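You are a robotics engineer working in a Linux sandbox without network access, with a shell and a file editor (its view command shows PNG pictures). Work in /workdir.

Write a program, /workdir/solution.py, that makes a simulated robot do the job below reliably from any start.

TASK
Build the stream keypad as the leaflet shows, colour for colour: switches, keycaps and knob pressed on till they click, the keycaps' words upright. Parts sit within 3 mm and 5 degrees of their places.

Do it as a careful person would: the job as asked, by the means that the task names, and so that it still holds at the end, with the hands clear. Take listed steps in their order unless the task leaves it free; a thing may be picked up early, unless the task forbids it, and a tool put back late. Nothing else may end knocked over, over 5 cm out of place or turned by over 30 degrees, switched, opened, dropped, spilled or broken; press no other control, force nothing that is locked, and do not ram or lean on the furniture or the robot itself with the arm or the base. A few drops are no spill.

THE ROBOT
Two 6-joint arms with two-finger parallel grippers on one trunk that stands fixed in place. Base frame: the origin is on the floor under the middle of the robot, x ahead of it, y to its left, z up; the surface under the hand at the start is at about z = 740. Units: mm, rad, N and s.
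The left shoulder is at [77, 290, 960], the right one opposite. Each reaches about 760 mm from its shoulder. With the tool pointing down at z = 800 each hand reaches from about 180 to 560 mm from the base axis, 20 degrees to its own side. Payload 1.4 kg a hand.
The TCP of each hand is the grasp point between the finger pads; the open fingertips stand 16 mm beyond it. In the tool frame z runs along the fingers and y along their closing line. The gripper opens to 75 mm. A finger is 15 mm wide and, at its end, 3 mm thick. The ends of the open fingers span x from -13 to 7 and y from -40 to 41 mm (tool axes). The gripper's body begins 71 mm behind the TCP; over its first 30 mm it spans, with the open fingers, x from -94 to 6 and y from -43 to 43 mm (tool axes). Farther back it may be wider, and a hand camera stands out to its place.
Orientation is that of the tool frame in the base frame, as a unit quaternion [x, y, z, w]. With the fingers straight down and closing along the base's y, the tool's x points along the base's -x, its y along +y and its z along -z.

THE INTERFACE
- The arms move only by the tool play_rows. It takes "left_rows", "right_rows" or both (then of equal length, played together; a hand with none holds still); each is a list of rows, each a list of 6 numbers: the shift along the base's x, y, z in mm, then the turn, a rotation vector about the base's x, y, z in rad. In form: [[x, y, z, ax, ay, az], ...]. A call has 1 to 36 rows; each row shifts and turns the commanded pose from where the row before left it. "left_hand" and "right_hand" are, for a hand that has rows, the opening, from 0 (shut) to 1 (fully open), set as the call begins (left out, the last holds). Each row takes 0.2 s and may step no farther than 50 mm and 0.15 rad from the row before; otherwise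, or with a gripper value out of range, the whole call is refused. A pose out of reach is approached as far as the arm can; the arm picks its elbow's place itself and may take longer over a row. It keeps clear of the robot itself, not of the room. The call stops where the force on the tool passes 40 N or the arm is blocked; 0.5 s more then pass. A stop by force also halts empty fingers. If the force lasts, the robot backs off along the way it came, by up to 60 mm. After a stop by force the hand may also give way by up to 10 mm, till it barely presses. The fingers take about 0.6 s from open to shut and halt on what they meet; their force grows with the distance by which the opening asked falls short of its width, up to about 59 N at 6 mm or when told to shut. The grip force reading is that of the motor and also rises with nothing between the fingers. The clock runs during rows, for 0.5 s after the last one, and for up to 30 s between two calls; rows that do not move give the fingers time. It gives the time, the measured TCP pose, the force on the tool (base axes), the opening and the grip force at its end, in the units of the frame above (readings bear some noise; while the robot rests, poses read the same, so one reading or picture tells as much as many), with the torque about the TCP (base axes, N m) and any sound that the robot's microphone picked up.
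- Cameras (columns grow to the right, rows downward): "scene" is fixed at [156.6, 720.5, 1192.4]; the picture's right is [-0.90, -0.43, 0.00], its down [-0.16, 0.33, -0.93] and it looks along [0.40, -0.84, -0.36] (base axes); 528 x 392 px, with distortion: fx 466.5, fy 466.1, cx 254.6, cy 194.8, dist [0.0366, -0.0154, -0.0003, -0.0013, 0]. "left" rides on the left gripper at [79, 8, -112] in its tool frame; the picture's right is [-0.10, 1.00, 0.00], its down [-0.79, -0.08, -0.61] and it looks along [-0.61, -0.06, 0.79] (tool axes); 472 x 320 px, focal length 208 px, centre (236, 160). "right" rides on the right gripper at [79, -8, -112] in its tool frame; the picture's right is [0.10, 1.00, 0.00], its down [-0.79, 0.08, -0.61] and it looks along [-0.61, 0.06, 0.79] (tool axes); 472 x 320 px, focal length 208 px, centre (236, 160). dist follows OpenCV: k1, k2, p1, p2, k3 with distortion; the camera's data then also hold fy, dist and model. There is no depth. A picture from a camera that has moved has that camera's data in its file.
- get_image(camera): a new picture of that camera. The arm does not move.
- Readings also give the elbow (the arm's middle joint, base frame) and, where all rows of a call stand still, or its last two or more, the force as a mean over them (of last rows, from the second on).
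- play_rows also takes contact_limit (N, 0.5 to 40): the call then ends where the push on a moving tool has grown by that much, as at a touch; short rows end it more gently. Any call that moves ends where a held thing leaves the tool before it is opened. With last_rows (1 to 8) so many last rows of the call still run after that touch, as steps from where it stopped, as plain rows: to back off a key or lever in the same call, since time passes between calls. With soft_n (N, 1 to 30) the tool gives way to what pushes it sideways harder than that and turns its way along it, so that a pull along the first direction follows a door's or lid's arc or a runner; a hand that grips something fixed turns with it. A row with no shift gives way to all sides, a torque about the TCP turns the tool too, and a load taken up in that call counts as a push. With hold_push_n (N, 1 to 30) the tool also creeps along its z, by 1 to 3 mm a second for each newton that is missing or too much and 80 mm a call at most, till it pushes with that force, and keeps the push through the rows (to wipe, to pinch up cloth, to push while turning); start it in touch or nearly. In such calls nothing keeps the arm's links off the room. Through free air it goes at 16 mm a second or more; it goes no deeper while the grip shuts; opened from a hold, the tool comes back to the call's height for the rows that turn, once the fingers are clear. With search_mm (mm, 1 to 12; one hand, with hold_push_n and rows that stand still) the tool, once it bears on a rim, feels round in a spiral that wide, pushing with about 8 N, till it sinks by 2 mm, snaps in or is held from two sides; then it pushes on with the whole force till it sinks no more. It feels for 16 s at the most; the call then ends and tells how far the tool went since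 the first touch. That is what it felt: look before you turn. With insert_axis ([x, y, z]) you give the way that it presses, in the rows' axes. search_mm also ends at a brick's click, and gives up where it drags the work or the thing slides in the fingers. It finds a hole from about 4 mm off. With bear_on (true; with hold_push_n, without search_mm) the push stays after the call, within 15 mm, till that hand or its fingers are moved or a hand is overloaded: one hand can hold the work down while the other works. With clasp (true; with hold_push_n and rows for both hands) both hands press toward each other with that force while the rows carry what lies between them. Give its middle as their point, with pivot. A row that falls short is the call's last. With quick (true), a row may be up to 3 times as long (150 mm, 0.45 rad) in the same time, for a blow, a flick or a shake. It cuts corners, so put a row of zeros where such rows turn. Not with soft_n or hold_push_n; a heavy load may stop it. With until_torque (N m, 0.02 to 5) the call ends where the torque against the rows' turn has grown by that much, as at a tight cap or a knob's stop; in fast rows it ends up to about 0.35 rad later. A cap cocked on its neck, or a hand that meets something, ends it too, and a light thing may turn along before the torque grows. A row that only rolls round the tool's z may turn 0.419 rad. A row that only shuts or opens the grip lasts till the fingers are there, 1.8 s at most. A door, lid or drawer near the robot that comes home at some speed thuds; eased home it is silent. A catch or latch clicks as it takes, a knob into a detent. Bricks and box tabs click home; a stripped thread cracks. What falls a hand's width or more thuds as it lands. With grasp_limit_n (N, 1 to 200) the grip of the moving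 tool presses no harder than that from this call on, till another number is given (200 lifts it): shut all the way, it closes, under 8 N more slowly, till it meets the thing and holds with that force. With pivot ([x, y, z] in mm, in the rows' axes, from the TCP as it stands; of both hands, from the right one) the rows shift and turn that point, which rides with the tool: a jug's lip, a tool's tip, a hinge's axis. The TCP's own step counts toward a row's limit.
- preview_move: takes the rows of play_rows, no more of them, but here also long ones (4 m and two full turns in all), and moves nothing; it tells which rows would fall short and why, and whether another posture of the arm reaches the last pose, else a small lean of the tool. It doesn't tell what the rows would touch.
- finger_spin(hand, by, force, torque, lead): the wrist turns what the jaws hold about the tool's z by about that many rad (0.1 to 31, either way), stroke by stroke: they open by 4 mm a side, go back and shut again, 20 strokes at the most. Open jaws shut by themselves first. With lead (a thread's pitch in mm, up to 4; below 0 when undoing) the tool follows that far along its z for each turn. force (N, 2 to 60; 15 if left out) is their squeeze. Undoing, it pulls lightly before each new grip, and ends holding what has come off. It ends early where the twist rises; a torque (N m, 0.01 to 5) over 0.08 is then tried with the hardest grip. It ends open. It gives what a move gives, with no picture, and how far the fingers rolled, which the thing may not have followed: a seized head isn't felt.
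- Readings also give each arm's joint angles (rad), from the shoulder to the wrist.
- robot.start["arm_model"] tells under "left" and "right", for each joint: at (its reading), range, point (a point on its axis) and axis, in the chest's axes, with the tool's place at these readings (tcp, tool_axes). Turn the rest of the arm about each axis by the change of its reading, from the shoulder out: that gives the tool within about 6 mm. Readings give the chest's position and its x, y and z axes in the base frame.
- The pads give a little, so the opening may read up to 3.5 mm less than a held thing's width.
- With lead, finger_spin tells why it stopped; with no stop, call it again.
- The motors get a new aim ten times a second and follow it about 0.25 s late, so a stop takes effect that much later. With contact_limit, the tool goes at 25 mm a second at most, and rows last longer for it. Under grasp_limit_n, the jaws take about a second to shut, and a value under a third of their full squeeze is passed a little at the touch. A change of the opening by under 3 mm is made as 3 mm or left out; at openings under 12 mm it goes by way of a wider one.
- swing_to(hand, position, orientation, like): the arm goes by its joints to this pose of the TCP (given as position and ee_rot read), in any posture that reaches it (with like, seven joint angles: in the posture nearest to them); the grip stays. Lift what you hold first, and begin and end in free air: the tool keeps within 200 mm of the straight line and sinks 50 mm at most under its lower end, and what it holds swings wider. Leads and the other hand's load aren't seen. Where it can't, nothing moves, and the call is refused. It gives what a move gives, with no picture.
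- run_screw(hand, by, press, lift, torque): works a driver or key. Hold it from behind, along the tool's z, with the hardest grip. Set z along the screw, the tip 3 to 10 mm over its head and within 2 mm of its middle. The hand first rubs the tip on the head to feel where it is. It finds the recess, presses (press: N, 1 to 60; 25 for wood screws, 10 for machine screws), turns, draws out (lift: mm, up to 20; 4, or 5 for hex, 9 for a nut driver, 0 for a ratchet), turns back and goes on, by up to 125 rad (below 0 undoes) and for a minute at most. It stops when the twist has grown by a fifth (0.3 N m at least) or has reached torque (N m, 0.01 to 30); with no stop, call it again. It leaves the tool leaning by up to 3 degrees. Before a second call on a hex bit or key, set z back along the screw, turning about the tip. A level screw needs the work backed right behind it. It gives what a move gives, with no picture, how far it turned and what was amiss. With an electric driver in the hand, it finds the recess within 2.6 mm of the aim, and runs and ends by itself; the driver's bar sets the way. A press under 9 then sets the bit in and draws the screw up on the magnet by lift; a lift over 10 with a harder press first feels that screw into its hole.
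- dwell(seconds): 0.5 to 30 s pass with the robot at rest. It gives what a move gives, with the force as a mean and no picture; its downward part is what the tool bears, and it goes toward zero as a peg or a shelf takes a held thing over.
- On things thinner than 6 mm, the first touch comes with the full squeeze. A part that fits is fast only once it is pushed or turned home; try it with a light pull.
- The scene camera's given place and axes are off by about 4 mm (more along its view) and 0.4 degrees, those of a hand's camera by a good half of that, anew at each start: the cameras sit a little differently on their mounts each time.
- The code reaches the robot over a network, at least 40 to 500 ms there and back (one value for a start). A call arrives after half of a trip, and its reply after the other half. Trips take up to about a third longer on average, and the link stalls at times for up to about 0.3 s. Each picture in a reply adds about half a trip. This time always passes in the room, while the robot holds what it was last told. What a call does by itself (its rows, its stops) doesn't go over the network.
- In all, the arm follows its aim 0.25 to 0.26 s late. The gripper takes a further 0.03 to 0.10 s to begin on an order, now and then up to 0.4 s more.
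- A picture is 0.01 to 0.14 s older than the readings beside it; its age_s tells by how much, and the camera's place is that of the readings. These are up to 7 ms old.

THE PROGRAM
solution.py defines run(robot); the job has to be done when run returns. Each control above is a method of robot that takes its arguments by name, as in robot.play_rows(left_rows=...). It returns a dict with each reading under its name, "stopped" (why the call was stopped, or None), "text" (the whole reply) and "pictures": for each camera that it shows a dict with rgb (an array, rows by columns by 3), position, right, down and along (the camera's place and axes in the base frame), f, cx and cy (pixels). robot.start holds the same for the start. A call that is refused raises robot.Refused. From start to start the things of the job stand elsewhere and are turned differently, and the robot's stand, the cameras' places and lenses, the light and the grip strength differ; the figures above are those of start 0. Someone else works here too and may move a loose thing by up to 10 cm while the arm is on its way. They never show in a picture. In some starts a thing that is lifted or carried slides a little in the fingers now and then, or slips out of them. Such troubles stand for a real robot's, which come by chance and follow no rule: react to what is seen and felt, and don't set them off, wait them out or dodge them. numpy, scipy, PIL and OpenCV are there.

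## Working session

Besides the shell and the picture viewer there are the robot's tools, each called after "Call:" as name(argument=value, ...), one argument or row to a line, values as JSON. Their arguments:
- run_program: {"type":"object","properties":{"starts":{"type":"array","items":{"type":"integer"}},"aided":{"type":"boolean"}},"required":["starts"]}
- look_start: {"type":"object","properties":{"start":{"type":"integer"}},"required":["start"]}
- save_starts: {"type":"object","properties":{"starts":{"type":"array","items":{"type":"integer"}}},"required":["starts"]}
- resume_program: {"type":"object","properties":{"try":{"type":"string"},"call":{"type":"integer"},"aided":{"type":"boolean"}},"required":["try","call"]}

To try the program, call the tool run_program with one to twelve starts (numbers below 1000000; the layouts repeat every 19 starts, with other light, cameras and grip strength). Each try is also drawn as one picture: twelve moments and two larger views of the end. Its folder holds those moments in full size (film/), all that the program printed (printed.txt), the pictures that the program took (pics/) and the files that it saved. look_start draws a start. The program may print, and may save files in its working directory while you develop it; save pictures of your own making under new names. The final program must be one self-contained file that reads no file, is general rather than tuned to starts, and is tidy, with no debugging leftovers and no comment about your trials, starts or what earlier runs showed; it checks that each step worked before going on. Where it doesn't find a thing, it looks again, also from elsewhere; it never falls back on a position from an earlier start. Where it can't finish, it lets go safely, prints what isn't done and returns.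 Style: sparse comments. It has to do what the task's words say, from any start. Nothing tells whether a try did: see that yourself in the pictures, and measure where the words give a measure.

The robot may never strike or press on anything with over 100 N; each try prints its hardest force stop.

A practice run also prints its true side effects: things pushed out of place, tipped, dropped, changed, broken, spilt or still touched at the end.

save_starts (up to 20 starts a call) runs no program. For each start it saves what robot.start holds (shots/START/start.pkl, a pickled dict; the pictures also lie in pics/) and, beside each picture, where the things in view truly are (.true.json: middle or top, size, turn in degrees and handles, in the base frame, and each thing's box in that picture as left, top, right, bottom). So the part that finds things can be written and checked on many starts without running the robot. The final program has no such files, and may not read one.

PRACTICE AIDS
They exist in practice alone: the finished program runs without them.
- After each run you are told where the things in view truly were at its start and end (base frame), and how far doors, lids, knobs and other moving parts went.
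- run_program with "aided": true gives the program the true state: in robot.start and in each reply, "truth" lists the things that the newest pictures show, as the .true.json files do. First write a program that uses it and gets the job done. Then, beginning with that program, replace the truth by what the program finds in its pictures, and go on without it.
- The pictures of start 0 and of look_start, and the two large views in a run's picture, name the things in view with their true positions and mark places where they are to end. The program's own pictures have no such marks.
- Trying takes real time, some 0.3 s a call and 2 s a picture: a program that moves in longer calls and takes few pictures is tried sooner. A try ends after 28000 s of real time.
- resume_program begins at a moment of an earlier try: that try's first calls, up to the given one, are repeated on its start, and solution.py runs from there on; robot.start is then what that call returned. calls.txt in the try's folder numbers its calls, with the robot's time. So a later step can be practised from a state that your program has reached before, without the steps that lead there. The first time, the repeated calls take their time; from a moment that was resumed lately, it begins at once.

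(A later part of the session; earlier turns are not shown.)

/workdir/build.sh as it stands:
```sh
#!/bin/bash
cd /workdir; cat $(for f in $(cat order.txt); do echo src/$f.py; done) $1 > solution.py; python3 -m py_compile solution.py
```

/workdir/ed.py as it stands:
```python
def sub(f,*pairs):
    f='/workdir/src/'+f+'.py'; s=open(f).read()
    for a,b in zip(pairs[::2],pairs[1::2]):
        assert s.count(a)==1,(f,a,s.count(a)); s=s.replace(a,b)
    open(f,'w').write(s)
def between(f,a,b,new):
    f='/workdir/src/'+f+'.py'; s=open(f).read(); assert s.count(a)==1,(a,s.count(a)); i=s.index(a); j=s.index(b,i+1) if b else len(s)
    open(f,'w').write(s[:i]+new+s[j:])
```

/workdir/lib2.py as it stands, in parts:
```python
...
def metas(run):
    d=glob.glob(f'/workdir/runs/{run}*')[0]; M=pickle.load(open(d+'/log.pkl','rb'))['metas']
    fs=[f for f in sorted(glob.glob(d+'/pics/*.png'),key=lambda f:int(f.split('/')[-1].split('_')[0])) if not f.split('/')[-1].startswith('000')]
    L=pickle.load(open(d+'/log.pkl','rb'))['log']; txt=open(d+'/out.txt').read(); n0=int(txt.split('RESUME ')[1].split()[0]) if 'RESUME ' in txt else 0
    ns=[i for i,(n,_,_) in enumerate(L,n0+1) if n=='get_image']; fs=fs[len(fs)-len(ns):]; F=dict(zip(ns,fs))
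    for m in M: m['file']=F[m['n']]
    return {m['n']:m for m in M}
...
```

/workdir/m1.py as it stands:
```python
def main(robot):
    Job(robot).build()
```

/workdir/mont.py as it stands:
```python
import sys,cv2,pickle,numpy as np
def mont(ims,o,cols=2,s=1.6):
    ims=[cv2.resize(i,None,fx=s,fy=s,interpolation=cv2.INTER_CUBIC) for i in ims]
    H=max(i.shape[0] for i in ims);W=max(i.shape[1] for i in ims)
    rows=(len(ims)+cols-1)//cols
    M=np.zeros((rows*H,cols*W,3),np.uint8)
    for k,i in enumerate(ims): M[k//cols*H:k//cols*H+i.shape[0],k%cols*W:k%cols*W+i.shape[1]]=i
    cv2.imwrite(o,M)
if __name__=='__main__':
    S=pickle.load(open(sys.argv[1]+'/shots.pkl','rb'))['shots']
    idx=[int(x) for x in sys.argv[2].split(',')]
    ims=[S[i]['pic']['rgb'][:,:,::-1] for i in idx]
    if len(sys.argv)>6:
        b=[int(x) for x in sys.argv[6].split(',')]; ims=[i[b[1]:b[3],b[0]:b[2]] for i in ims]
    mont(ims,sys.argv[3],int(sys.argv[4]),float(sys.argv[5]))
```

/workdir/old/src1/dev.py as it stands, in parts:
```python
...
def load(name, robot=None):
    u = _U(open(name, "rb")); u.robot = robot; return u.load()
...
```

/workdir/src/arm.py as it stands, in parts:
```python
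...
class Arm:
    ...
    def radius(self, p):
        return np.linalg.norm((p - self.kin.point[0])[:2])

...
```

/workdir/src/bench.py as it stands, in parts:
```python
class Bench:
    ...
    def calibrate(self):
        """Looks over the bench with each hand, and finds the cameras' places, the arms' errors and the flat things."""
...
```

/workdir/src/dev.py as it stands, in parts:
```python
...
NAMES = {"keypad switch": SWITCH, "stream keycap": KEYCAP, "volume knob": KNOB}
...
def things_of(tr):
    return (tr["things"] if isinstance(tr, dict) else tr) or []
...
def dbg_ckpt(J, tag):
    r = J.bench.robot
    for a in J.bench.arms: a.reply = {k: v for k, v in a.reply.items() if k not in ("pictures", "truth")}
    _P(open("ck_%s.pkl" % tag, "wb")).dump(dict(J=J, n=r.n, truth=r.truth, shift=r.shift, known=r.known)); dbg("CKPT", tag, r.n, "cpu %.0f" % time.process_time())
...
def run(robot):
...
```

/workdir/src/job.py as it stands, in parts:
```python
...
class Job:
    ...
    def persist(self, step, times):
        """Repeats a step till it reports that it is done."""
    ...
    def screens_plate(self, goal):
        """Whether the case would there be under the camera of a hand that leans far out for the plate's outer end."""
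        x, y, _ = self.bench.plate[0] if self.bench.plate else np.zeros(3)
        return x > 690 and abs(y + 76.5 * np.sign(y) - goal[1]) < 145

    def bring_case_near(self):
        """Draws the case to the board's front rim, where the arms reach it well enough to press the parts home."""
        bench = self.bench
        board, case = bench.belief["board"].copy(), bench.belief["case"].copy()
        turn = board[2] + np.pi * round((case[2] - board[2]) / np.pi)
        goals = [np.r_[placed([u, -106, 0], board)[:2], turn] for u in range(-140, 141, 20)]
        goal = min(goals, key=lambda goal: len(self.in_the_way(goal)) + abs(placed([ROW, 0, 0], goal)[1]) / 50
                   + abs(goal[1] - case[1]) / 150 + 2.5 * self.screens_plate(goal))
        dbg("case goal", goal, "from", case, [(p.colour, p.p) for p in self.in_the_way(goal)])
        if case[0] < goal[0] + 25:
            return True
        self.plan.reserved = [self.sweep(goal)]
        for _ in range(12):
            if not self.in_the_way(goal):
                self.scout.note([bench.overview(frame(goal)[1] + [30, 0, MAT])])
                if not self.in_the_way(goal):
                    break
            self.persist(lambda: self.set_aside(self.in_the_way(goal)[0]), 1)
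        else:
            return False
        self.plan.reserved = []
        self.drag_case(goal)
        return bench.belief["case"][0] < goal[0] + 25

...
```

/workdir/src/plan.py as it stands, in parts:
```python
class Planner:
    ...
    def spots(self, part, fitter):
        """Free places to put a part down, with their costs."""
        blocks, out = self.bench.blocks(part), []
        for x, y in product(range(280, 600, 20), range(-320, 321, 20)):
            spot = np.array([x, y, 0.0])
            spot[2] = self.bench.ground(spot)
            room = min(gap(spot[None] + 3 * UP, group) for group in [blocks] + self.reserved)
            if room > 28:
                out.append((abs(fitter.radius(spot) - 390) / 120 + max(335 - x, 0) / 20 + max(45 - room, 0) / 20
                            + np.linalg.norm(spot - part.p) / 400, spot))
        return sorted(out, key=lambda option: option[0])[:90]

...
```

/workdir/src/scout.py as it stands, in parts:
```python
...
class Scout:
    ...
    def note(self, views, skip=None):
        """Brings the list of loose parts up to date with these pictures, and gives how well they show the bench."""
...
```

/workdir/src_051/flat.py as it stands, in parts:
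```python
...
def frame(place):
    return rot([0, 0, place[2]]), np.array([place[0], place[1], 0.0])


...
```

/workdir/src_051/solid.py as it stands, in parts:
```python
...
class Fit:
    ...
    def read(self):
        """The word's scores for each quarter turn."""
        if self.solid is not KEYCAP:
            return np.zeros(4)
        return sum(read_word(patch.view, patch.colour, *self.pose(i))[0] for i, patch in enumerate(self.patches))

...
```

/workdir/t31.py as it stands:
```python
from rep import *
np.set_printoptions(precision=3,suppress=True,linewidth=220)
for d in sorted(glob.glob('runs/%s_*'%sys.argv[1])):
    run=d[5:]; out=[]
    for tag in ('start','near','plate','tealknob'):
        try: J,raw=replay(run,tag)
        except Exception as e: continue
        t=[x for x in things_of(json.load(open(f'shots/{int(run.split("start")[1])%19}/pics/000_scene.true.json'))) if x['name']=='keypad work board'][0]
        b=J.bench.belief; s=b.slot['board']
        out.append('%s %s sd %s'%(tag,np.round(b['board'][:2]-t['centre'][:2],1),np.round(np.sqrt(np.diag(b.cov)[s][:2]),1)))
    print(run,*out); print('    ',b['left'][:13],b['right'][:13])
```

```bash
cd /workdir && python3 - <<'E'
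s=open('t31.py').read()
s=s.replace('''t=[x for x in things_of(json.load(open(f'shots/{int(run.split("start")[1])%19}/pics/000_scene.true.json'))) if x['name']=='keypad work board'][0]''','''t=[x for m in raw.M.values() for x in m['truth'] if x['name']=='keypad work board'][0]''')
s=s.replace("; print('    ',b['left'][:13],b['right'][:13])","")
open('t31.py','w').write(s)
E
python3 t31.py 051; python3 t31.py 048
```

```text
051_start38 start [-4.1 -7.5] sd [1.6 2.8] near [-5.1 -8.5] sd [0.9 1.7] plate [-4.7 -7.7] sd [0.9 1.6] tealknob [-5.2 -7.3] sd [0.6 0.8]
051_start40 start [-0.2 -1.4] sd [1.5 2.9] near [-1.8 -2. ] sd [0.7 1.2] plate [-1.9 -1.6] sd [0.7 1.1] tealknob [-1.8 -1.5] sd [0.7 0.9]
051_start42 start [ 3.2 -5.7] sd [1.3 2.2] near [ 1.4 -6.9] sd [1.1 1.6] plate [ 1.1 -7.3] sd [1.  1.5] tealknob [ 1.6 -6.8] sd [0.7 0.8]
051_start44 start [-9.9 -9.1] sd [1.6 2.9] near [-8.1 -7.3] sd [1.  1.7]
051_start46 start [13.5 -8.7] sd [1.3 2.4] near [ 15.5 -10.4] sd [1.  1.7]
051_start47 start [ -3. -14.] sd [1.2 2.1] near [ -4.5 -13.1] sd [0.9 1.2]
051_start51 start [-0.6 12.5] sd [1.2 2.2] near [-0.5 13.7] sd [1.1 1.7] plate [-0.4 12.8] sd [0.9 1.5] tealknob [-0.5 12.8] sd [0.7 1. ]
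051_start52 start [ 8.6 -8. ] sd [1.6 2.8] near [  6.3 -10.8] sd [1.  1.9]
051_start53 start [-17.6   7.4] sd [1.5 2.6] near [-18.5   7.4] sd [1.  1.4] plate [-17.   5.] sd [0.8 1.2] tealknob [-18.6   9.3] sd [0.7 0.8]
051_start54 start [-2.8 -6.2] sd [1.3 2.2] near [-4.5 -7.9] sd [1.  1.5] plate [-4.9 -8.1] sd [0.9 1.4] tealknob [-4.  -6.7] sd [0.7 0.9]
051_start55 start [  0.3 -10.9] sd [1.3 2.4] near [  0.6 -10.5] sd [1.  1.7] plate [  0.3 -10.2] sd [0.9 1.6] tealknob [ 0.4 -9.7] sd [0.6 0.8]
051_start56 start [-7.   3.5] sd [1.2 2.1] near [-7.4  2.4] sd [1.1 1.6] plate [-7.5  2. ] sd [0.9 1.4] tealknob [-7.6 -0.4] sd [0.7 0.9]
048_start11 start [ -3.9 -14.6] sd [1.7 2.9] near [ -5.8 -13.4] sd [1.1 1.9] plate [ -5.8 -13.6] sd [1.  1.8] tealknob [ -5.6 -12. ] sd [0.6 0.8]
048_start20 start [-3.1  5.1] sd [1.5 3. ] near [-4.5  3.2] sd [1.  1.5] plate [-4.6  3. ] sd [0.8 1.3] tealknob [-4.7  4.3] sd [0.7 0.9]
048_start22 start [0.6 3.9] sd [1.5 2.4] near [-2.3  4.1] sd [1.  1.7] plate [-1.6  3. ] sd [0.9 1.5] tealknob [-2.3  3.3] sd [0.7 0.9]
048_start24 start [-4.5 -9.7] sd [1.3 2.4] near [-5.9 -7.5] sd [0.7 1.1]
048_start26 start [ 6.2 -8.3] sd [1.7 3. ] near [  3.8 -11. ] sd [0.9 1.5] plate [  4.2 -11.3] sd [0.8 1.2] tealknob [ 3.9 -9.6] sd [0.6 0.8]
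048_start29 start [14.1 -3. ] sd [1.3 2.3] near [13.2 -2.6] sd [0.6 1.1]
```

```bash
cd /workdir && python3 - <<'E'
from ed import *
sub('job','2.5 * self.screens_plate(goal)','5 * self.screens_plate(goal)',
'''        return x > 690 and abs(y + 76.5 * np.sign(y) - goal[1]) < 145''','''        end = np.array([x, y + 76.5 * np.sign(y), 0])
        return min(arm.radius(end) for arm in self.bench.arms) > 655 and abs(end[1] - goal[1]) < 145''')
E
cat > m2.py <<'E'
def main(robot):
    J = Job(robot); bench = J.bench
    J.scout.note(bench.calibrate())
    dbg_ckpt(J, "start")
    J.persist(J.bring_case_near, 4)
    dbg_ckpt(J, "near")
    J.persist(J.seat_plate, 10)
    dbg_ckpt(J, "plate")
E
./build.sh m2.py
```

```text
(no output)
```

Call:
run_program(
  starts=[44,46,47,52],
  aided=true,
)

```text
start 44: the program ran to its end; ended at 318 s after 150 calls; force stops 0; side effects: none; picture: runs/053_start44/film.png
truly, at the start (base frame, mm): keypad case middle [627.0, -70.0, 766.0], turned -90.0 degrees; switch plate middle [717.0, -70.0, 759.0], turned -90.0 degrees; keypad switch middle [492.0, -316.0, 757.0], turned -30.0 degrees; stream keycap middle [540.0, 164.0, 754.0], turned -49.0 degrees; keypad switch middle [517.0, 111.0, 757.0], turned -19.0 degrees; stream keycap middle [601.0, -280.0, 754.0], turned -57.0 degrees; keypad switch middle [507.0, 19.0, 757.0], turned -126.0 degrees; stream keycap middle [480.0, 163.0, 754.0], turned -2.0 degrees; keypad switch middle [467.0, -257.0, 757.0], turned 156.0 degrees; stream keycap middle [369.0, -217.0, 745.0], turned -97.0 degrees; keypad switch middle [449.0, 90.0, 748.0], turned -9.0 degrees; stream keycap middle [400.0, -76.0, 745.0], turned -2.0 degrees; keypad switch middle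 [429.0, 49.0, 748.0], turned -131.0 degrees; stream keycap middle [406.0, -26.0, 745.0], turned 17.0 degrees; volume knob middle [543.0, -297.0, 757.0], turned -95.0 degrees; keypad work board middle [622.0, -70.0, 748.0], turned -90.0 degrees
truly, at the end (base frame, mm): keypad case middle [521.0, -3.0, 766.0], turned -87.0 degrees; switch plate middle [520.0, 14.0, 771.0], turned -87.0 degrees; keypad switch middle [492.0, -316.0, 757.0], turned -30.0 degrees; stream keycap middle [540.0, 164.0, 754.0], turned -49.0 degrees; keypad switch middle [350.0, -18.0, 748.0], turned -48.0 degrees; stream keycap middle [601.0, -280.0, 754.0], turned -57.0 degrees; keypad switch middle [411.0, -138.0, 748.0], turned -141.0 degrees; stream keycap middle [480.0, 163.0, 754.0], turned -2.0 degrees; keypad switch middle [467.0, -257.0, 757.0], turned 156.0 degrees; stream keycap middle [369.0, -217.0, 745.0], turned -97.0 degrees; keypad switch middle [449.0, 90.0, 748.0], turned -9.0 degrees; stream keycap middle [400.0, -76.0, 745.0], turned -2.0 degrees; keypad switch middle [429.0, 49.0, 748.0], turned -131.0 degrees; stream keycap middle [406.0, -26.0, 745.0], turned 17.0 degrees; volume knob middle [543.0, -297.0, 757.0], turned -95.0 degrees; keypad work board middle [622.0, -70.0, 748.0], turned -90.0 degrees

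start 46: the program ran to its end; ended at 248 s after 110 calls; force stops 0; side effects: none; picture: runs/053_start46/film.png
truly, at the start (base frame, mm): keypad case middle [577.0, 80.0, 766.0], turned -90.0 degrees; switch plate middle [667.0, 80.0, 759.0], turned -90.0 degrees; keypad switch middle [366.0, -28.0, 748.0], turned -5.0 degrees; stream keycap middle [379.0, 314.0, 745.0], turned -25.0 degrees; keypad switch middle [311.0, 145.0, 748.0], turned 63.0 degrees; stream keycap middle [456.0, -143.0, 754.0], turned -47.0 degrees; keypad switch middle [444.0, 314.0, 757.0], turned -24.0 degrees; stream keycap middle [424.0, 275.0, 754.0], turned -94.0 degrees; keypad switch middle [370.0, 8.0, 748.0], turned 91.0 degrees; stream keycap middle [473.0, -100.0, 754.0], turned 128.0 degrees; keypad switch middle [386.0, 172.0, 748.0], turned 103.0 degrees; stream keycap middle [380.0, 224.0, 745.0], turned 108.0 degrees; keypad switch middle [494.0, 297.0, 757.0], turned 91.0 degrees; stream keycap middle [381.0, 61.0, 745.0], turned -93.0 degrees; volume knob middle [517.0, -143.0, 757.0], turned 134.0 degrees; keypad work board middle [572.0, 80.0, 748.0], turned -90.0 degrees
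truly, at the end (base frame, mm): keypad case middle [471.0, 45.0, 766.0], turned -90.0 degrees; switch plate middle [471.0, 62.0, 771.0], turned -90.0 degrees; keypad switch middle [366.0, -28.0, 748.0], turned -5.0 degrees; stream keycap middle [379.0, 314.0, 745.0], turned -25.0 degrees; keypad switch middle [311.0, 145.0, 748.0], turned 63.0 degrees; stream keycap middle [456.0, -143.0, 754.0], turned -47.0 degrees; keypad switch middle [444.0, 314.0, 757.0], turned -24.0 degrees; stream keycap middle [424.0, 275.0, 754.0], turned -94.0 degrees; keypad switch middle [370.0, 8.0, 748.0], turned 91.0 degrees; stream keycap middle [473.0, -100.0, 754.0], turned 128.0 degrees; keypad switch middle [386.0, 172.0, 748.0], turned 103.0 degrees; stream keycap middle [380.0, 224.0, 745.0], turned 108.0 degrees; keypad switch middle [494.0, 297.0, 757.0], turned 91.0 degrees; stream keycap middle [381.0, 61.0, 745.0], turned -93.0 degrees; volume knob middle [517.0, -143.0, 757.0], turned 134.0 degrees; keypad work board middle [572.0, 80.0, 748.0], turned -90.0 degrees

start 47: the program ran to its end; ended at 340 s after 128 calls; force stops 0; side effects: none; picture: runs/053_start47/film.png
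truly, at the start (base frame, mm): keypad case middle [527.0, -20.0, 766.0], turned -90.0 degrees; switch plate middle [617.0, -20.0, 759.0], turned -90.0 degrees; keypad switch middle [298.0, -121.0, 748.0], turned -124.0 degrees; stream keycap middle [254.0, 47.0, 745.0], turned 107.0 degrees; keypad switch middle [380.0, 75.0, 757.0], turned 12.0 degrees; stream keycap middle [482.0, -247.0, 754.0], turned -8.0 degrees; keypad switch middle [439.0, -48.0, 757.0], turned -83.0 degrees; stream keycap middle [325.0, 174.0, 745.0], turned -173.0 degrees; keypad switch middle [289.0, -193.0, 748.0], turned 47.0 degrees; stream keycap middle [524.0, -280.0, 754.0], turned -4.0 degrees; keypad switch middle [397.0, 210.0, 757.0], turned -32.0 degrees; stream keycap middle [295.0, -9.0, 745.0], turned -11.0 degrees; keypad switch middle [318.0, 91.0, 748.0], turned -27.0 degrees; stream keycap middle [422.0, 161.0, 754.0], turned 127.0 degrees; volume knob middle [515.0, -188.0, 757.0], turned -19.0 degrees; keypad work board middle [522.0, -20.0, 748.0], turned -90.0 degrees
truly, at the end (base frame, mm): keypad case middle [430.0, -3.0, 766.0], turned -90.0 degrees; switch plate middle [430.0, 14.0, 771.0], turned -90.0 degrees; keypad switch middle [298.0, -121.0, 748.0], turned -124.0 degrees; stream keycap middle [254.0, 47.0, 745.0], turned 107.0 degrees; stream keycap middle [482.0, -247.0, 754.0], turned -8.0 degrees; keypad switch middle [449.0, -187.0, 757.0], turned -73.0 degrees; stream keycap middle [325.0, 174.0, 745.0], turned -173.0 degrees; keypad switch middle [289.0, -193.0, 748.0], turned 47.0 degrees; stream keycap middle [524.0, -280.0, 754.0], turned -4.0 degrees; keypad switch middle [397.0, 210.0, 757.0], turned -32.0 degrees; stream keycap middle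 [295.0, -9.0, 745.0], turned -11.0 degrees; keypad switch middle [318.0, 91.0, 748.0], turned -27.0 degrees; stream keycap middle [422.0, 161.0, 754.0], turned 127.0 degrees; volume knob middle [515.0, -188.0, 757.0], turned -19.0 degrees; keypad work board middle [522.0, -20.0, 748.0], turned -90.0 degrees; keypad leaflet middle [806.0, -42.0, 873.0], turned -92.0 degrees

start 52: the program ran to its end; ended at 371 s after 165 calls; force stops 0; side effects: none; picture: runs/053_start52/film.png
truly, at the start (base frame, mm): keypad case middle [627.0, 30.0, 766.0], turned -90.0 degrees; switch plate middle [717.0, 30.0, 759.0], turned -90.0 degrees; keypad switch middle [410.0, -195.0, 748.0], turned -171.0 degrees; stream keycap middle [377.0, 147.0, 745.0], turned -172.0 degrees; keypad switch middle [539.0, 230.0, 757.0], turned 120.0 degrees; stream keycap middle [619.0, -130.0, 754.0], turned -166.0 degrees; keypad switch middle [572.0, 224.0, 757.0], turned -118.0 degrees; stream keycap middle [367.0, 87.0, 745.0], turned -159.0 degrees; keypad switch middle [474.0, -210.0, 757.0], turned -134.0 degrees; stream keycap middle [545.0, -234.0, 754.0], turned 146.0 degrees; keypad switch middle [395.0, -12.0, 748.0], turned 154.0 degrees; stream keycap middle [409.0, 89.0, 745.0], turned 99.0 degrees; keypad switch middle [336.0, 162.0, 748.0], turned -34.0 degrees; stream keycap middle [357.0, 11.0, 745.0], turned 30.0 degrees; volume knob middle [482.0, -160.0, 757.0], turned -59.0 degrees; keypad work board middle [622.0, 30.0, 748.0], turned -90.0 degrees
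truly, at the end (base frame, mm): keypad case middle [521.0, -39.0, 766.0], turned -91.0 degrees; switch plate middle [521.0, -21.0, 771.0], turned -91.0 degrees; keypad switch middle [410.0, -195.0, 748.0], turned -171.0 degrees; stream keycap middle [377.0, 147.0, 745.0], turned -172.0 degrees; keypad switch middle [539.0, 230.0, 757.0], turned 120.0 degrees; stream keycap middle [411.0, 207.0, 745.0], turned -109.0 degrees; keypad switch middle [572.0, 224.0, 757.0], turned -118.0 degrees; stream keycap middle [367.0, 87.0, 745.0], turned -159.0 degrees; keypad switch middle [474.0, -210.0, 757.0], turned -134.0 degrees; stream keycap middle [545.0, -234.0, 754.0], turned 146.0 degrees; keypad switch middle [395.0, -12.0, 748.0], turned 154.0 degrees; stream keycap middle [409.0, 89.0, 745.0], turned 99.0 degrees; keypad switch middle [336.0, 162.0, 748.0], turned -34.0 degrees; stream keycap middle [357.0, 11.0, 745.0], turned 30.0 degrees; volume knob middle [413.0, -132.0, 748.0], turned -27.0 degrees; keypad work board middle [622.0, 30.0, 748.0], turned -90.0 degrees
```

```bash
cd /workdir; for s in 52 47; do echo == $s; grep -v "noted\|sighted\|track\|seen " runs/053_start$s/out.txt | cut -c1-210; done; for s in 44 46; do echo == $s; grep "TROUBLE\|SHORT\|STOP\|plate grip\|find plate\|goal" runs/053_start$s/out.txt | cut -c1-210; done
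```

```text
== 52
22 find plate 0.85 [726.5  20.7 757. ] [ -0.   -0.  -90.2] False [([717.0, 30.0, 759.0], -90.0, 0)]
22 find plate 0.85 [726.5  20.8 757. ] [ -0.   -0.  -90.1] False [([717.0, 30.0, 759.0], -90.0, 0)]
22 CKPT start 22 cpu 15
22 case goal [523.6 -57.5  -1.6] from [635.6  21.1  -1.6] [('green', array([ 620., -138.,  749.])), ('teal', array([ 485., -165.,  749.]))]
27 plan green keycap cost 3.7 right via rest opening 27.5 hold [ 5.  -0.  18.1] tool z [ 0.5  0.1 -0.8] yaw 13
31   hover 24 [-1.1  0.6 -1.3] [-0.8  0.9  1.8]
33   hover 18 [ 1.4 -0.7  0.6] [ 0.1 -0.3  2. ]
35   hover 18 [0.1 0.8 1.3] [0.8 1.  1.7]
37   hover 18 [ 0.3  0.  -0.4] [-0.2  0.7  2.3]
38   at part [-0.6 -0.  -0.7] [0.3 1.1 1.4]
39   gripped 16.6 [-1.  -0.1  1.9]
40   hold [ 4.   0.1 17.9] planned [ 5.  -0.  18.1] turn [ 0.1 -0.1 -0.2] {'board': (133, 132), 'case': (139, 123)}
40   lost green [ 624.7 -139.8  749. ]
41 put [417.8 194.  757.2] tool z [ 0.2  0.5 -0.8] part z [-0. -0.  1.]
45   put at [-0.1  0.   0.9] [-0.9 -1.   1.7]
52 plan teal knob cost 2.7 right via rest opening 32.6 hold [ 1.8 -0.  20.8] tool z [ 0.2 -0.  -1. ] yaw -7
56   hover 24 [-0.3  0.3  1.5] [-0.2  0.   2. ]
58   hover 18 [-2.2 -0.6 -2.8] [-3.  -0.5  1.9]
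60   hover 18 [1.  0.7 2.2] [-0.3  1.2  1.3]
62   hover 18 [-0.1 -0.3  0.5] [0.7 0.7 2.7]
63   at part [0.  0.1 0.2] [-0.7  0.3  1.9]
64   gripped 21.1 [-1.7  0.   2.9]
65   hold [ 1.6 -0.4 21. ] planned [ 1.8 -0.  20.8] turn [-0.1 -0.1 -0.2] {'board': (89, 89), 'case': (0, 0)}
65   lost teal [ 487.6 -169.5  749. ]
66 put [ 418.3 -140.3  761. ] tool z [ 0.1  0.1 -1. ] part z [-0. -0.  1.]
70   put at [0.  0.8 0. ] [0.8 0.8 4.8]
76   lost teal [605.  120.  769.1]
79 post grip left cost 0.8 [632.  115.4 786.4] lean 33
79 post grip right cost 0.3 [629.  -70.5 789.5] lean 36
84   hover 18 [-0.2  1.6 -3.4] [-0.8 -0.3  2.1]
86   hover 12 [ 0.2 -0.1 -0.8] [-0.3  0.1  1.4]
87   at part [ 0.4  0.  -0.4] [-0.7  0.4  1.6]
88 post 4.3 [ 0.6  0.9 -0.5] [-0.7 -0.1  2.9]
92   hover 18 [1.  0.7 0.8] [0.4 0.6 2. ]
94   hover 12 [ 0.8 -0.4 -1.5] [0.5 0.9 1.8]
96   hover 12 [ 0.4 -0.3  0.3] [0.7 0.  1.9]
97   at part [-2.1 -0.5 -3.3] [-0.8 -0.6  0.8]
98   at part [-0.9  1.1 -0.7] [-0.4 -0.2  1. ]
99 post 5.3 [-0.5  0.6 -0.8] [-0.6  0.6  3.2]
100 dragged [-106.5  -69.3    0.7] [(4.5, array([ 5.5, -1.5, -3.5]), array([6. , 7. , 0.5])), (5.3, array([ 5.3,  4.6, -3.6]), array([ 2.5,  8.6, -0.4]))]
109 after drag [527.1 -48.5  -1.6] [628.5  18.6  -1.6] [([521.0, -39.0, 766.0], -91.0, 0)] [([622.0, 30.0, 748.0], -90.0, 0)]
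112 after drag [527.1 -48.3  -1.6] [628.5  18.9  -1.6] [([521.0, -39.0, 766.0], -91.0, 0)] [([622.0, 30.0, 748.0], -90.0, 0)]
112 CKPT near 112 cpu 35
112 plate grip left cost 6.1 False lean 53
116   plate 0.78 [-1.7 -0.1 -0. ] [ 0.   0.  -0.6] {'board': (88, 82), 'case': (0, 0)}
118   plate 0.66 [ 1.3 -0.8 -0. ] [ 0.  -0.   0.4] {'board': (94, 76), 'case': (0, 0)}
118   hover 12 [-1.   0.7 -0.9] [-0.2  0.4  2.9]
120   plate 0.52 [-0.7 -1.8 -0. ] [ 0.  -0.  -0.4] {'board': (84, 70), 'case': (0, 0)}
120   hover 9 [-1.7  2.4 -3.2] [-1.3 -0.3  2.3]
122   plate 0.59 [-0.   0.3 -0. ] [ 0.  -0.   0.4] {'board': (82, 62), 'case': (0, 0)}
122   hover 9 [ 0.9  0.3 -0.6] [-0.6  0.1  1.4]
123   at part [-0.6 -0.  -0.5] [-2.3  0.8  1.4]
124 plate gripped 17.9 [-0.3  1.  -0.7] [-1.9  0.4  2.5] [([717.0, 28.0, 760.0], -90.0, 0)]
125   plate 0.45 [ 1.  -1.8  0. ] [ 0.  -0.  -0.6] {'board': (54, 49), 'case': (0, 0)}
127   refit {'board': (96, 29), 'case': (0, 0)}
127   refitted {'board': (89, 74), 'case': (0, 0)}
127   held plate [  4.7 -79.3  13.9] 0.72 gaps [-53.2 186.8  -9.4 -53.3 189.3 -11.3] [([710.0, 30.0, 760.0], -90.0, 2)]
129   held plate [  3.6 -79.3  13.1] 0.43 gaps [-90.5  69.2 -16.3 -90.6  73.4 -17. ] [([594.0, 70.0, 753.0], -89.0, 2)]
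130 laid [-1.  -0.9  2.6] [594.6 136.3 762.6] [([593.0, 70.0, 752.0], -89.0, 2)]
135 find plate 0.82 [602.6  58.1 749. ] [  0.    0.  -89.6] False [([593.0, 70.0, 751.0], -89.0, 0)]
135 plate grip left cost 0.6 True lean 29
137   plate 0.84 [-0.6  0.4  0. ] [ 0.  -0.  -0.1] {'board': (286, 263), 'case': (90, 53)}
139   plate 0.80 [-0.2  0.1 -0. ] [-0.  -0.  -0.3] {'board': (263, 228), 'case': (96, 51)}
139   hover 12 [ 0.8 -0.5  2.1] [-0.2 -0.7  1.3]
141   plate 0.79 [-0.1  0.  -0. ] [-0. -0. -0.] {'board': (260, 217), 'case': (97, 51)}
141   hover 9 [ 1.  -1.5  2.4] [-0.9 -1.5  1.8]
143   plate 0.81 [ 0.1  0.  -0. ] [-0. -0. -0.] {'board': (257, 220), 'case': (93, 50)}
143   hover 9 [0.4 0.5 0.5] [ 0.7 -0.7  2.4]
144   at part [-0.1 -0.1  0.2] [-5.5  2.2  2.9]
145 plate gripped 8.7 [-0.1  0.3  0. ] [-5.5  2.2  3.3] [([593.0, 71.0, 751.0], -89.0, 0)]
146   plate 0.76 [ 0.2  0.4 -0. ] [-0.  -0.  -0.2] {'board': (256, 218), 'case': (92, 53)}
150   held plate [ 3.6 -0.1 16.8] 0.56 gaps [-3.2 -3.9 33.3 -3.3 -3.6 31.4] [([517.0, -18.0, 804.0], -91.0, 1)]
152   held plate [ 3.6 -0.1 16.9] 0.71 gaps [-1.5 -1.5 13.  -1.5 -1.9 12.4] [([519.0, -20.0, 785.0], -91.0, 1)]
152   hover 16 [-1.7  1.5 -3.3] [-0.2 -0.8  0.6]
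154   held plate [ 3.7 -0.1 16.9] 0.70 gaps [-0.6 -1.7 11.4 -0.6 -1.2 10.7] [([520.0, -21.0, 783.0], -91.0, 1)]
154   hover 12 [-1.3  0.5 -0.9] [-0.2 -0.5  0.4]
156   held plate [ 3.6 -0.2 16.9] 0.69 gaps [ 0.  -0.1 11.8  0.  -0.5 11.8] [([521.0, -21.0, 784.0], -91.0, 1)]
156   hover 12 [-0.3  0.  -0.2] [-0.5 -0.5  1.3]
159   held plate [ 3.6 -0.2 16.8] 0.74 gaps [-0.1  0.2 -0.1 -0.1  0.4 -0.3] [([521.0, -21.0, 772.0], -91.0, 0)]
165   plate 0.73 [-0.9 -0.2  0.5] [-0.6 -0.7 -0.6] {'board': (355, 340), 'case': (80, 52)}
165 plate gaps [-0.  -0.1 -0.4 -0.  -1.6  1.1] [([521.0, -21.0, 771.0], -91.0, 0)] [([521.0, -39.0, 766.0], -91.0, 0)]
165 CKPT plate 165 cpu 41
== 47
22 find plate 0.79 [614.8 -37.  757. ] [ -0.    0.  -91.9] False [([617.0, -20.0, 759.0], -90.0, 0)]
22 find plate 0.79 [614.8 -37.1 757. ] [ -0.    0.  -91.8] False [([617.0, -20.0, 759.0], -90.0, 0)]
22 CKPT start 22 cpu 15
22 case goal [413.2 -11.8  -1.6] from [523.7 -35.5  -1.6] [('yellow', array([380.,  66., 749.])), ('blue', array([434., -60., 749.]))]
27 plan yellow switch cost 3.2 left via rest opening 25.3 hold [ 5.9 -0.  22.1] tool z [ 0.4  0.1 -0.9] yaw 10
31   hover 24 [ 0.9  0.8 -0.5] [-0.5 -0.6  2.1]
33   hover 18 [0.5 0.3 0. ] [-0.1 -1.2  1.1]
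34   at part [ 0.1  0.5 -0.2] [-0.5 -0.5  1.7]
35   gripped 13.7 [-0.1 -0.8  3. ]
36   hold [ 6.1 -0.1 21.9] planned [ 5.9 -0.  22.1] turn [0.1 0.1 0.3] {'board': (143, 127), 'case': (104, 64)}
36   lost yellow [379.9  65.  749. ]
37 put [436.2 300.1 762.4] tool z [ 0.4  0.  -0.9] part z [ 0. -0.  1.]
41   put at [-3.  -5.   2.1] [-2.6 -0.8  8.5]
49 plan blue switch cost 2.9 right via rest opening 25.3 hold [ 2.  -0.  22.1] tool z [ 0.2  0.  -1. ] yaw 6
53   hover 24 [-0.7 -0.7 -1. ] [-0.2  1.   1.8]
55   hover 18 [ 0.4 -0.3 -1.3] [0.1 0.3 1.2]
57   hover 18 [0.3 0.2 0.2] [0.3 0.1 1. ]
58   at part [-0.6 -0.3  0.2] [ 0.3 -0.3  2.4]
59   gripped 13.7 [0.7 1.2 4.1]
60   hold [ 1.9 -0.  22. ] planned [ 2.  -0.  22.1] turn [-0.1 -0.3 -0. ] {'board': (180, 177), 'case': (29, 5)}
60   lost blue [433.7 -61.2 749. ]
61 put [ 438.5 -200.4  771. ] tool z [ 0.2  0.  -1. ] part z [-0. -0.  1.]
65   put at [-0.1 -0.4 -0.4] [-1.5  0.1  3.2]
70 post grip left cost 0.7 [526.3  59.3 786.5] lean 15
70 post grip right cost -0.0 [ 520.5 -124.   789.7] lean 15
75   hover 18 [-2.3  1.7 -2.9] [-1.2  0.5  1.4]
77   hover 12 [ 0.5  0.3 -0.8] [0.6 0.  1.7]
78   at part [-0.2  0.5 -0.6] [0.2 0.  1.3]
79 post 4.4 [ 0.2  1.5 -0.9] [-1.8  0.5  3. ]
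83   hover 18 [ 0.1  0.5 -0.4] [-0.8  0.9  1.4]
85   hover 12 [-0.3 -0.   0.2] [-0.9 -0.5  1.8]
86   at part [ 0.2  0.1 -1.1] [-0.2  0.   1.8]
87 post 5.2 [ 0.2  0.5 -1.5] [-0.   0.7  3.6]
88 dragged [-98.3  20.    1.5] [(4.4, array([ 6.1, -3. , -3.4]), array([10.8, -3.1,  0. ])), (5.2, array([ 5.8,  0.7, -2.3]), array([11.8, -0. ,  0.6]))]
97 after drag [425.4 -15.2  -1.6] [517.1 -34.1  -1.6] [([430.0, -3.0, 766.0], -90.0, 0)] [([522.0, -20.0, 748.0], -90.0, 0)]
100 after drag [425.4 -15.2  -1.6] [517.1 -33.9  -1.6] [([430.0, -3.0, 766.0], -90.0, 0)] [([522.0, -20.0, 748.0], -90.0, 0)]
100 CKPT near 100 cpu 32
100 plate grip right cost 0.7 True lean 35
102   plate 0.85 [-1.2 -0.7 -0. ] [-0.   0.   0.1] {'board': (134, 133), 'case': (0, 0)}
104   plate 0.82 [ 0.  -0.1 -0. ] [ 0.   0.  -0.1] {'board': (122, 121), 'case': (0, 0)}
104   hover 12 [-0.2 -1.3 -5.6] [0.  1.4 1.5]
106   plate 0.84 [-0.2  0.  -0. ] [-0.  -0.   0.1] {'board': (123, 122), 'case': (0, 0)}
106   hover 9 [-0.7 -0.3 -0.7] [-1.5 -0.5  1.3]
107   at part [1.4 1.  3.3] [-0.5  0.1  1.9]
108   at part [0.9 0.8 0.6] [1.2 0.9 0.8]
109 plate gripped 8.5 [0.8 0.5 0.2] [-3.3 -1.1  2.6] [([617.0, -20.0, 759.0], -90.0, 0)]
110   plate 0.82 [-0.1  0.4 -0. ] [ 0.  -0.  -0.1] {'board': (102, 100), 'case': (0, 0)}
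113   held plate [ 5.8  0.1 16. ] 0.68 gaps [ 1.8 -2.9 28.7  1.8 -2.7 31.7] [([426.0, 12.0, 802.0], -89.0, 2)]
115   held plate [ 5.9 -0.1 16.1] 0.83 gaps [ 2.  -5.5 12.6  1.9 -3.3 12.9] [([425.0, 12.0, 785.0], -89.0, 2)]
115   hover 16 [-4.2 -1.9 -3.2] [-0.4  0.8  0.8]
117   held plate [ 5.8 -0.1 16.1] 0.82 gaps [ 0.2 -1.7 10.9  0.2 -1.7 11.5] [([427.0, 13.0, 783.0], -90.0, 1)]
117   hover 12 [-1.6 -0.1 -0.8] [-0.1  0.5  0.6]
119   held plate [ 5.7 -0.3 16.2] 0.71 gaps [ 0.8 -0.5 10.7  0.8  0.4 11.5] [([429.0, 13.0, 783.0], -90.0, 1)]
119   hover 12 [-0.1 -0.7 -0.9] [-0.1  0.2 -0.3]
122   held plate [ 5.9 -0.1 15.9] 0.83 gaps [-0.1  0.2  0.1 -0.1  0.4 -0.2] [([430.0, 14.0, 772.0], -90.0, 1)]
128   plate 0.85 [ 0.1 -0.1 -0.5] [-0.1 -0.   0. ] {'board': (317, 306), 'case': (78, 68)}
128 plate gaps [ 0.  -0.1 -0.7  0.   0.1 -0.5] [([430.0, 14.0, 771.0], -90.0, 0)] [([430.0, -3.0, 766.0], -90.0, 0)]
128 CKPT plate 128 cpu 33
== 44
22 find plate 0.85 [708.5 -77.9 757. ] [ -0.   -0.  -90.5] False [([717.0, -70.0, 759.0], -90.0, 0)]
22 find plate 0.85 [708.9 -78.1 757. ] [ -0.   -0.  -90.6] False [([717.0, -70.0, 759.0], -90.0, 0)]
22 case goal [508.1   4.   -1.6] from [618.3 -77.7  -1.6] [('yellow', array([512., 105., 749.])), ('blue', array([500.,  12., 749.]))]
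100 plate grip right cost 4.3 False lean 47
113 plate gripped 17.9 [ 0.6  0.  -0.3] [-1.9  0.2  2.5] [([716.0, -69.0, 759.0], -90.0, 0)]
124 find plate 0.85 [ 586.6 -117.1  749. ] [ -0.   -0.  -91.1] False [([594.0, -112.0, 751.0], -90.0, 0)]
124 plate grip right cost 0.5 True lean 26
132 plate gripped 8.6 [0.  0.4 0.1] [-0.9  0.6  3.9] [([594.0, -112.0, 751.0], -90.0, 0)]
== 46
22 find plate 0.85 [682.   72.4 757. ] [ -0.    0.  -90.3] False [([667.0, 80.0, 759.0], -90.0, 0)]
22 find plate 0.85 [682.1  72.3 757. ] [ -0.    0.  -90.4] False [([667.0, 80.0, 759.0], -90.0, 0)]
22 case goal [479.2  33.4  -1.6] from [590.9  72.   -1.6] []
61 plate grip left cost 3.7 False lean 41
70 plate gripped 17.8 [-0.3  0.3 -1.4] [-3.4  0.3  2.8] [([667.0, 80.0, 759.0], -90.0, 0)]
81 find plate 0.85 [564.3 113.9 749. ] [ -0.    0.  -90.3] False [([546.0, 124.0, 751.0], -90.0, 0)]
81 plate grip left cost 0.5 True lean 26
91 plate gripped 8.8 [0.1 0.2 0.2] [-1.4 -0.   3. ] [([546.0, 124.0, 751.0], -90.0, 0)]
```

```bash
cd /workdir && python3 - <<'E'
from lib2 import *
M=metas('053_start47'); print(list(M)[:30])
ims=[cv2.resize(cv2.imread(M[n]['file']),None,fx=1.4,fy=1.4) for n in (4,39,44) if n in M]+[cv2.resize(cv2.imread(sorted(glob.glob('runs/053_start47/film/*'))[-1]),(661,448))]
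mont(ims,'v/a.png',2,1)
for n in (39,44,46): 
    if n in M: print(n,M[n]['known'][('yellow','switch')]['centre'],[t['name'] for t in M[n]['truth'] if t['name'] not in NAMES])
E
```

```text
[3, 5, 7, 9, 11, 14, 16, 18, 20, 22, 25, 27, 29, 31, 33, 36, 39, 47, 49, 51, 53, 55, 57, 60, 63, 70, 73, 75, 77, 81]
39 [434.0, 310.0, 778.0] ['keypad case', 'switch plate', 'teal t-shirt']
```

View /workdir/v/a.png

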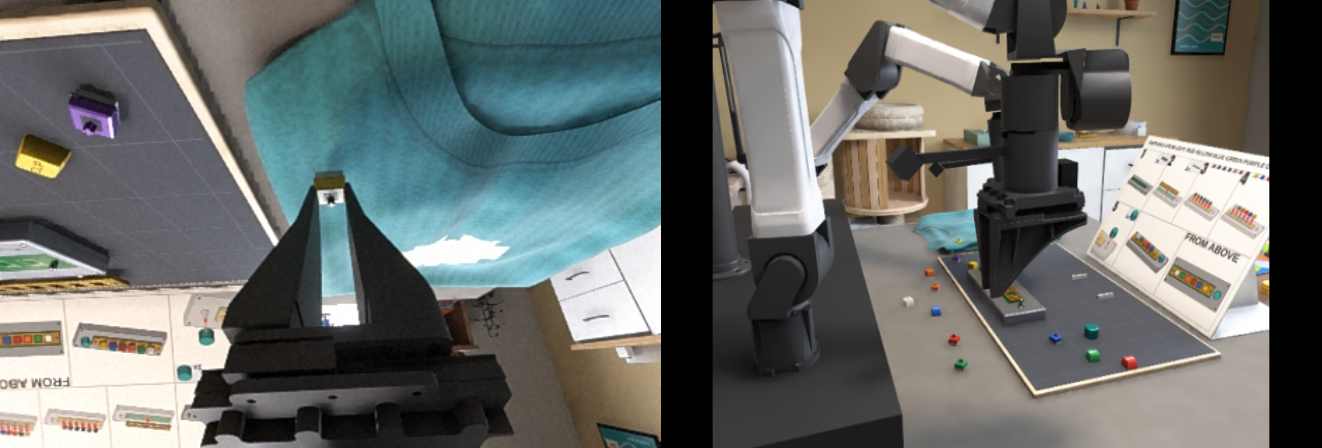

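```bash
cd /workdir && python3 - <<'E'
from ed import *
sub('plan','''        """Free places to put a part down, with their costs."""
        blocks, out = self.bench.blocks(part), []
''','''        """Free places to put a part down, on the board or in front of it, with their costs."""
        blocks, (axes, centre), out = self.bench.blocks(part), frame(self.bench.belief["board"]), []
''','''            if room > 28:
''','''            if room > 28 and abs((spot - centre) @ axes[:, 0]) < 245:
''')
E
./build.sh m1.py; python3 - <<'E'
import json,glob
for s in range(19):
    T={}
    for f in glob.glob(f'/workdir/shots/{s}/pics/*.true.json'):
        d=json.load(open(f)); d=d['things'] if isinstance(d,dict) else d
        for t in d or []:
            if t['name'] not in ('keypad switch','stream keycap','volume knob','keypad case','switch plate'): T[t['name']]=(t['centre'],t.get('size'))
    print(s,T)
E
```

```text
0 {'keypad work board': ([622.0, -20.0, 748.0], [550.0, 320.0, 17.0])}
1 {'keypad work board': ([622.0, 130.0, 748.0], [550.0, 320.0, 17.0])}
2 {'keypad work board': ([622.0, 80.0, 748.0], [550.0, 320.0, 17.0])}
3 {'keypad work board': ([572.0, 30.0, 748.0], [550.0, 320.0, 17.0])}
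4 {'keypad work board': ([522.0, 30.0, 748.0], [550.0, 320.0, 17.0])}
5 {'keypad work board': ([578.0, -19.0, 748.0], [550.0, 320.0, 17.0])}
6 {'teal t-shirt': ([652.0, 370.0, 751.0], None)}
7 {'keypad work board': ([628.0, 43.0, 748.0], [550.0, 320.0, 17.0])}
8 {'keypad work board': ([572.0, 80.0, 748.0], [550.0, 320.0, 17.0])}
9 {'keypad work board': ([522.0, -20.0, 748.0], [550.0, 320.0, 17.0])}
10 {'keypad work board': ([522.0, 130.0, 748.0], [550.0, 320.0, 17.0])}
11 {'keypad work board': ([622.0, 30.0, 748.0], [550.0, 320.0, 17.0])}
12 {'keypad work board': ([622.0, 30.0, 748.0], [550.0, 320.0, 17.0])}
13 {'keypad work board': ([529.0, 135.0, 748.0], [550.0, 320.0, 17.0])}
14 {'keypad work board': ([622.0, 30.0, 748.0], [550.0, 320.0, 17.0])}
15 {'keypad work board': ([572.0, 130.0, 748.0], [550.0, 320.0, 17.0])}
16 {'keypad work board': ([522.0, 30.0, 748.0], [550.0, 320.0, 17.0])}
17 {'keypad work board': ([572.0, -70.0, 748.0], [550.0, 320.0, 17.0])}
18 {'keypad work board': ([522.0, 80.0, 748.0], [550.0, 320.0, 17.0])}
```

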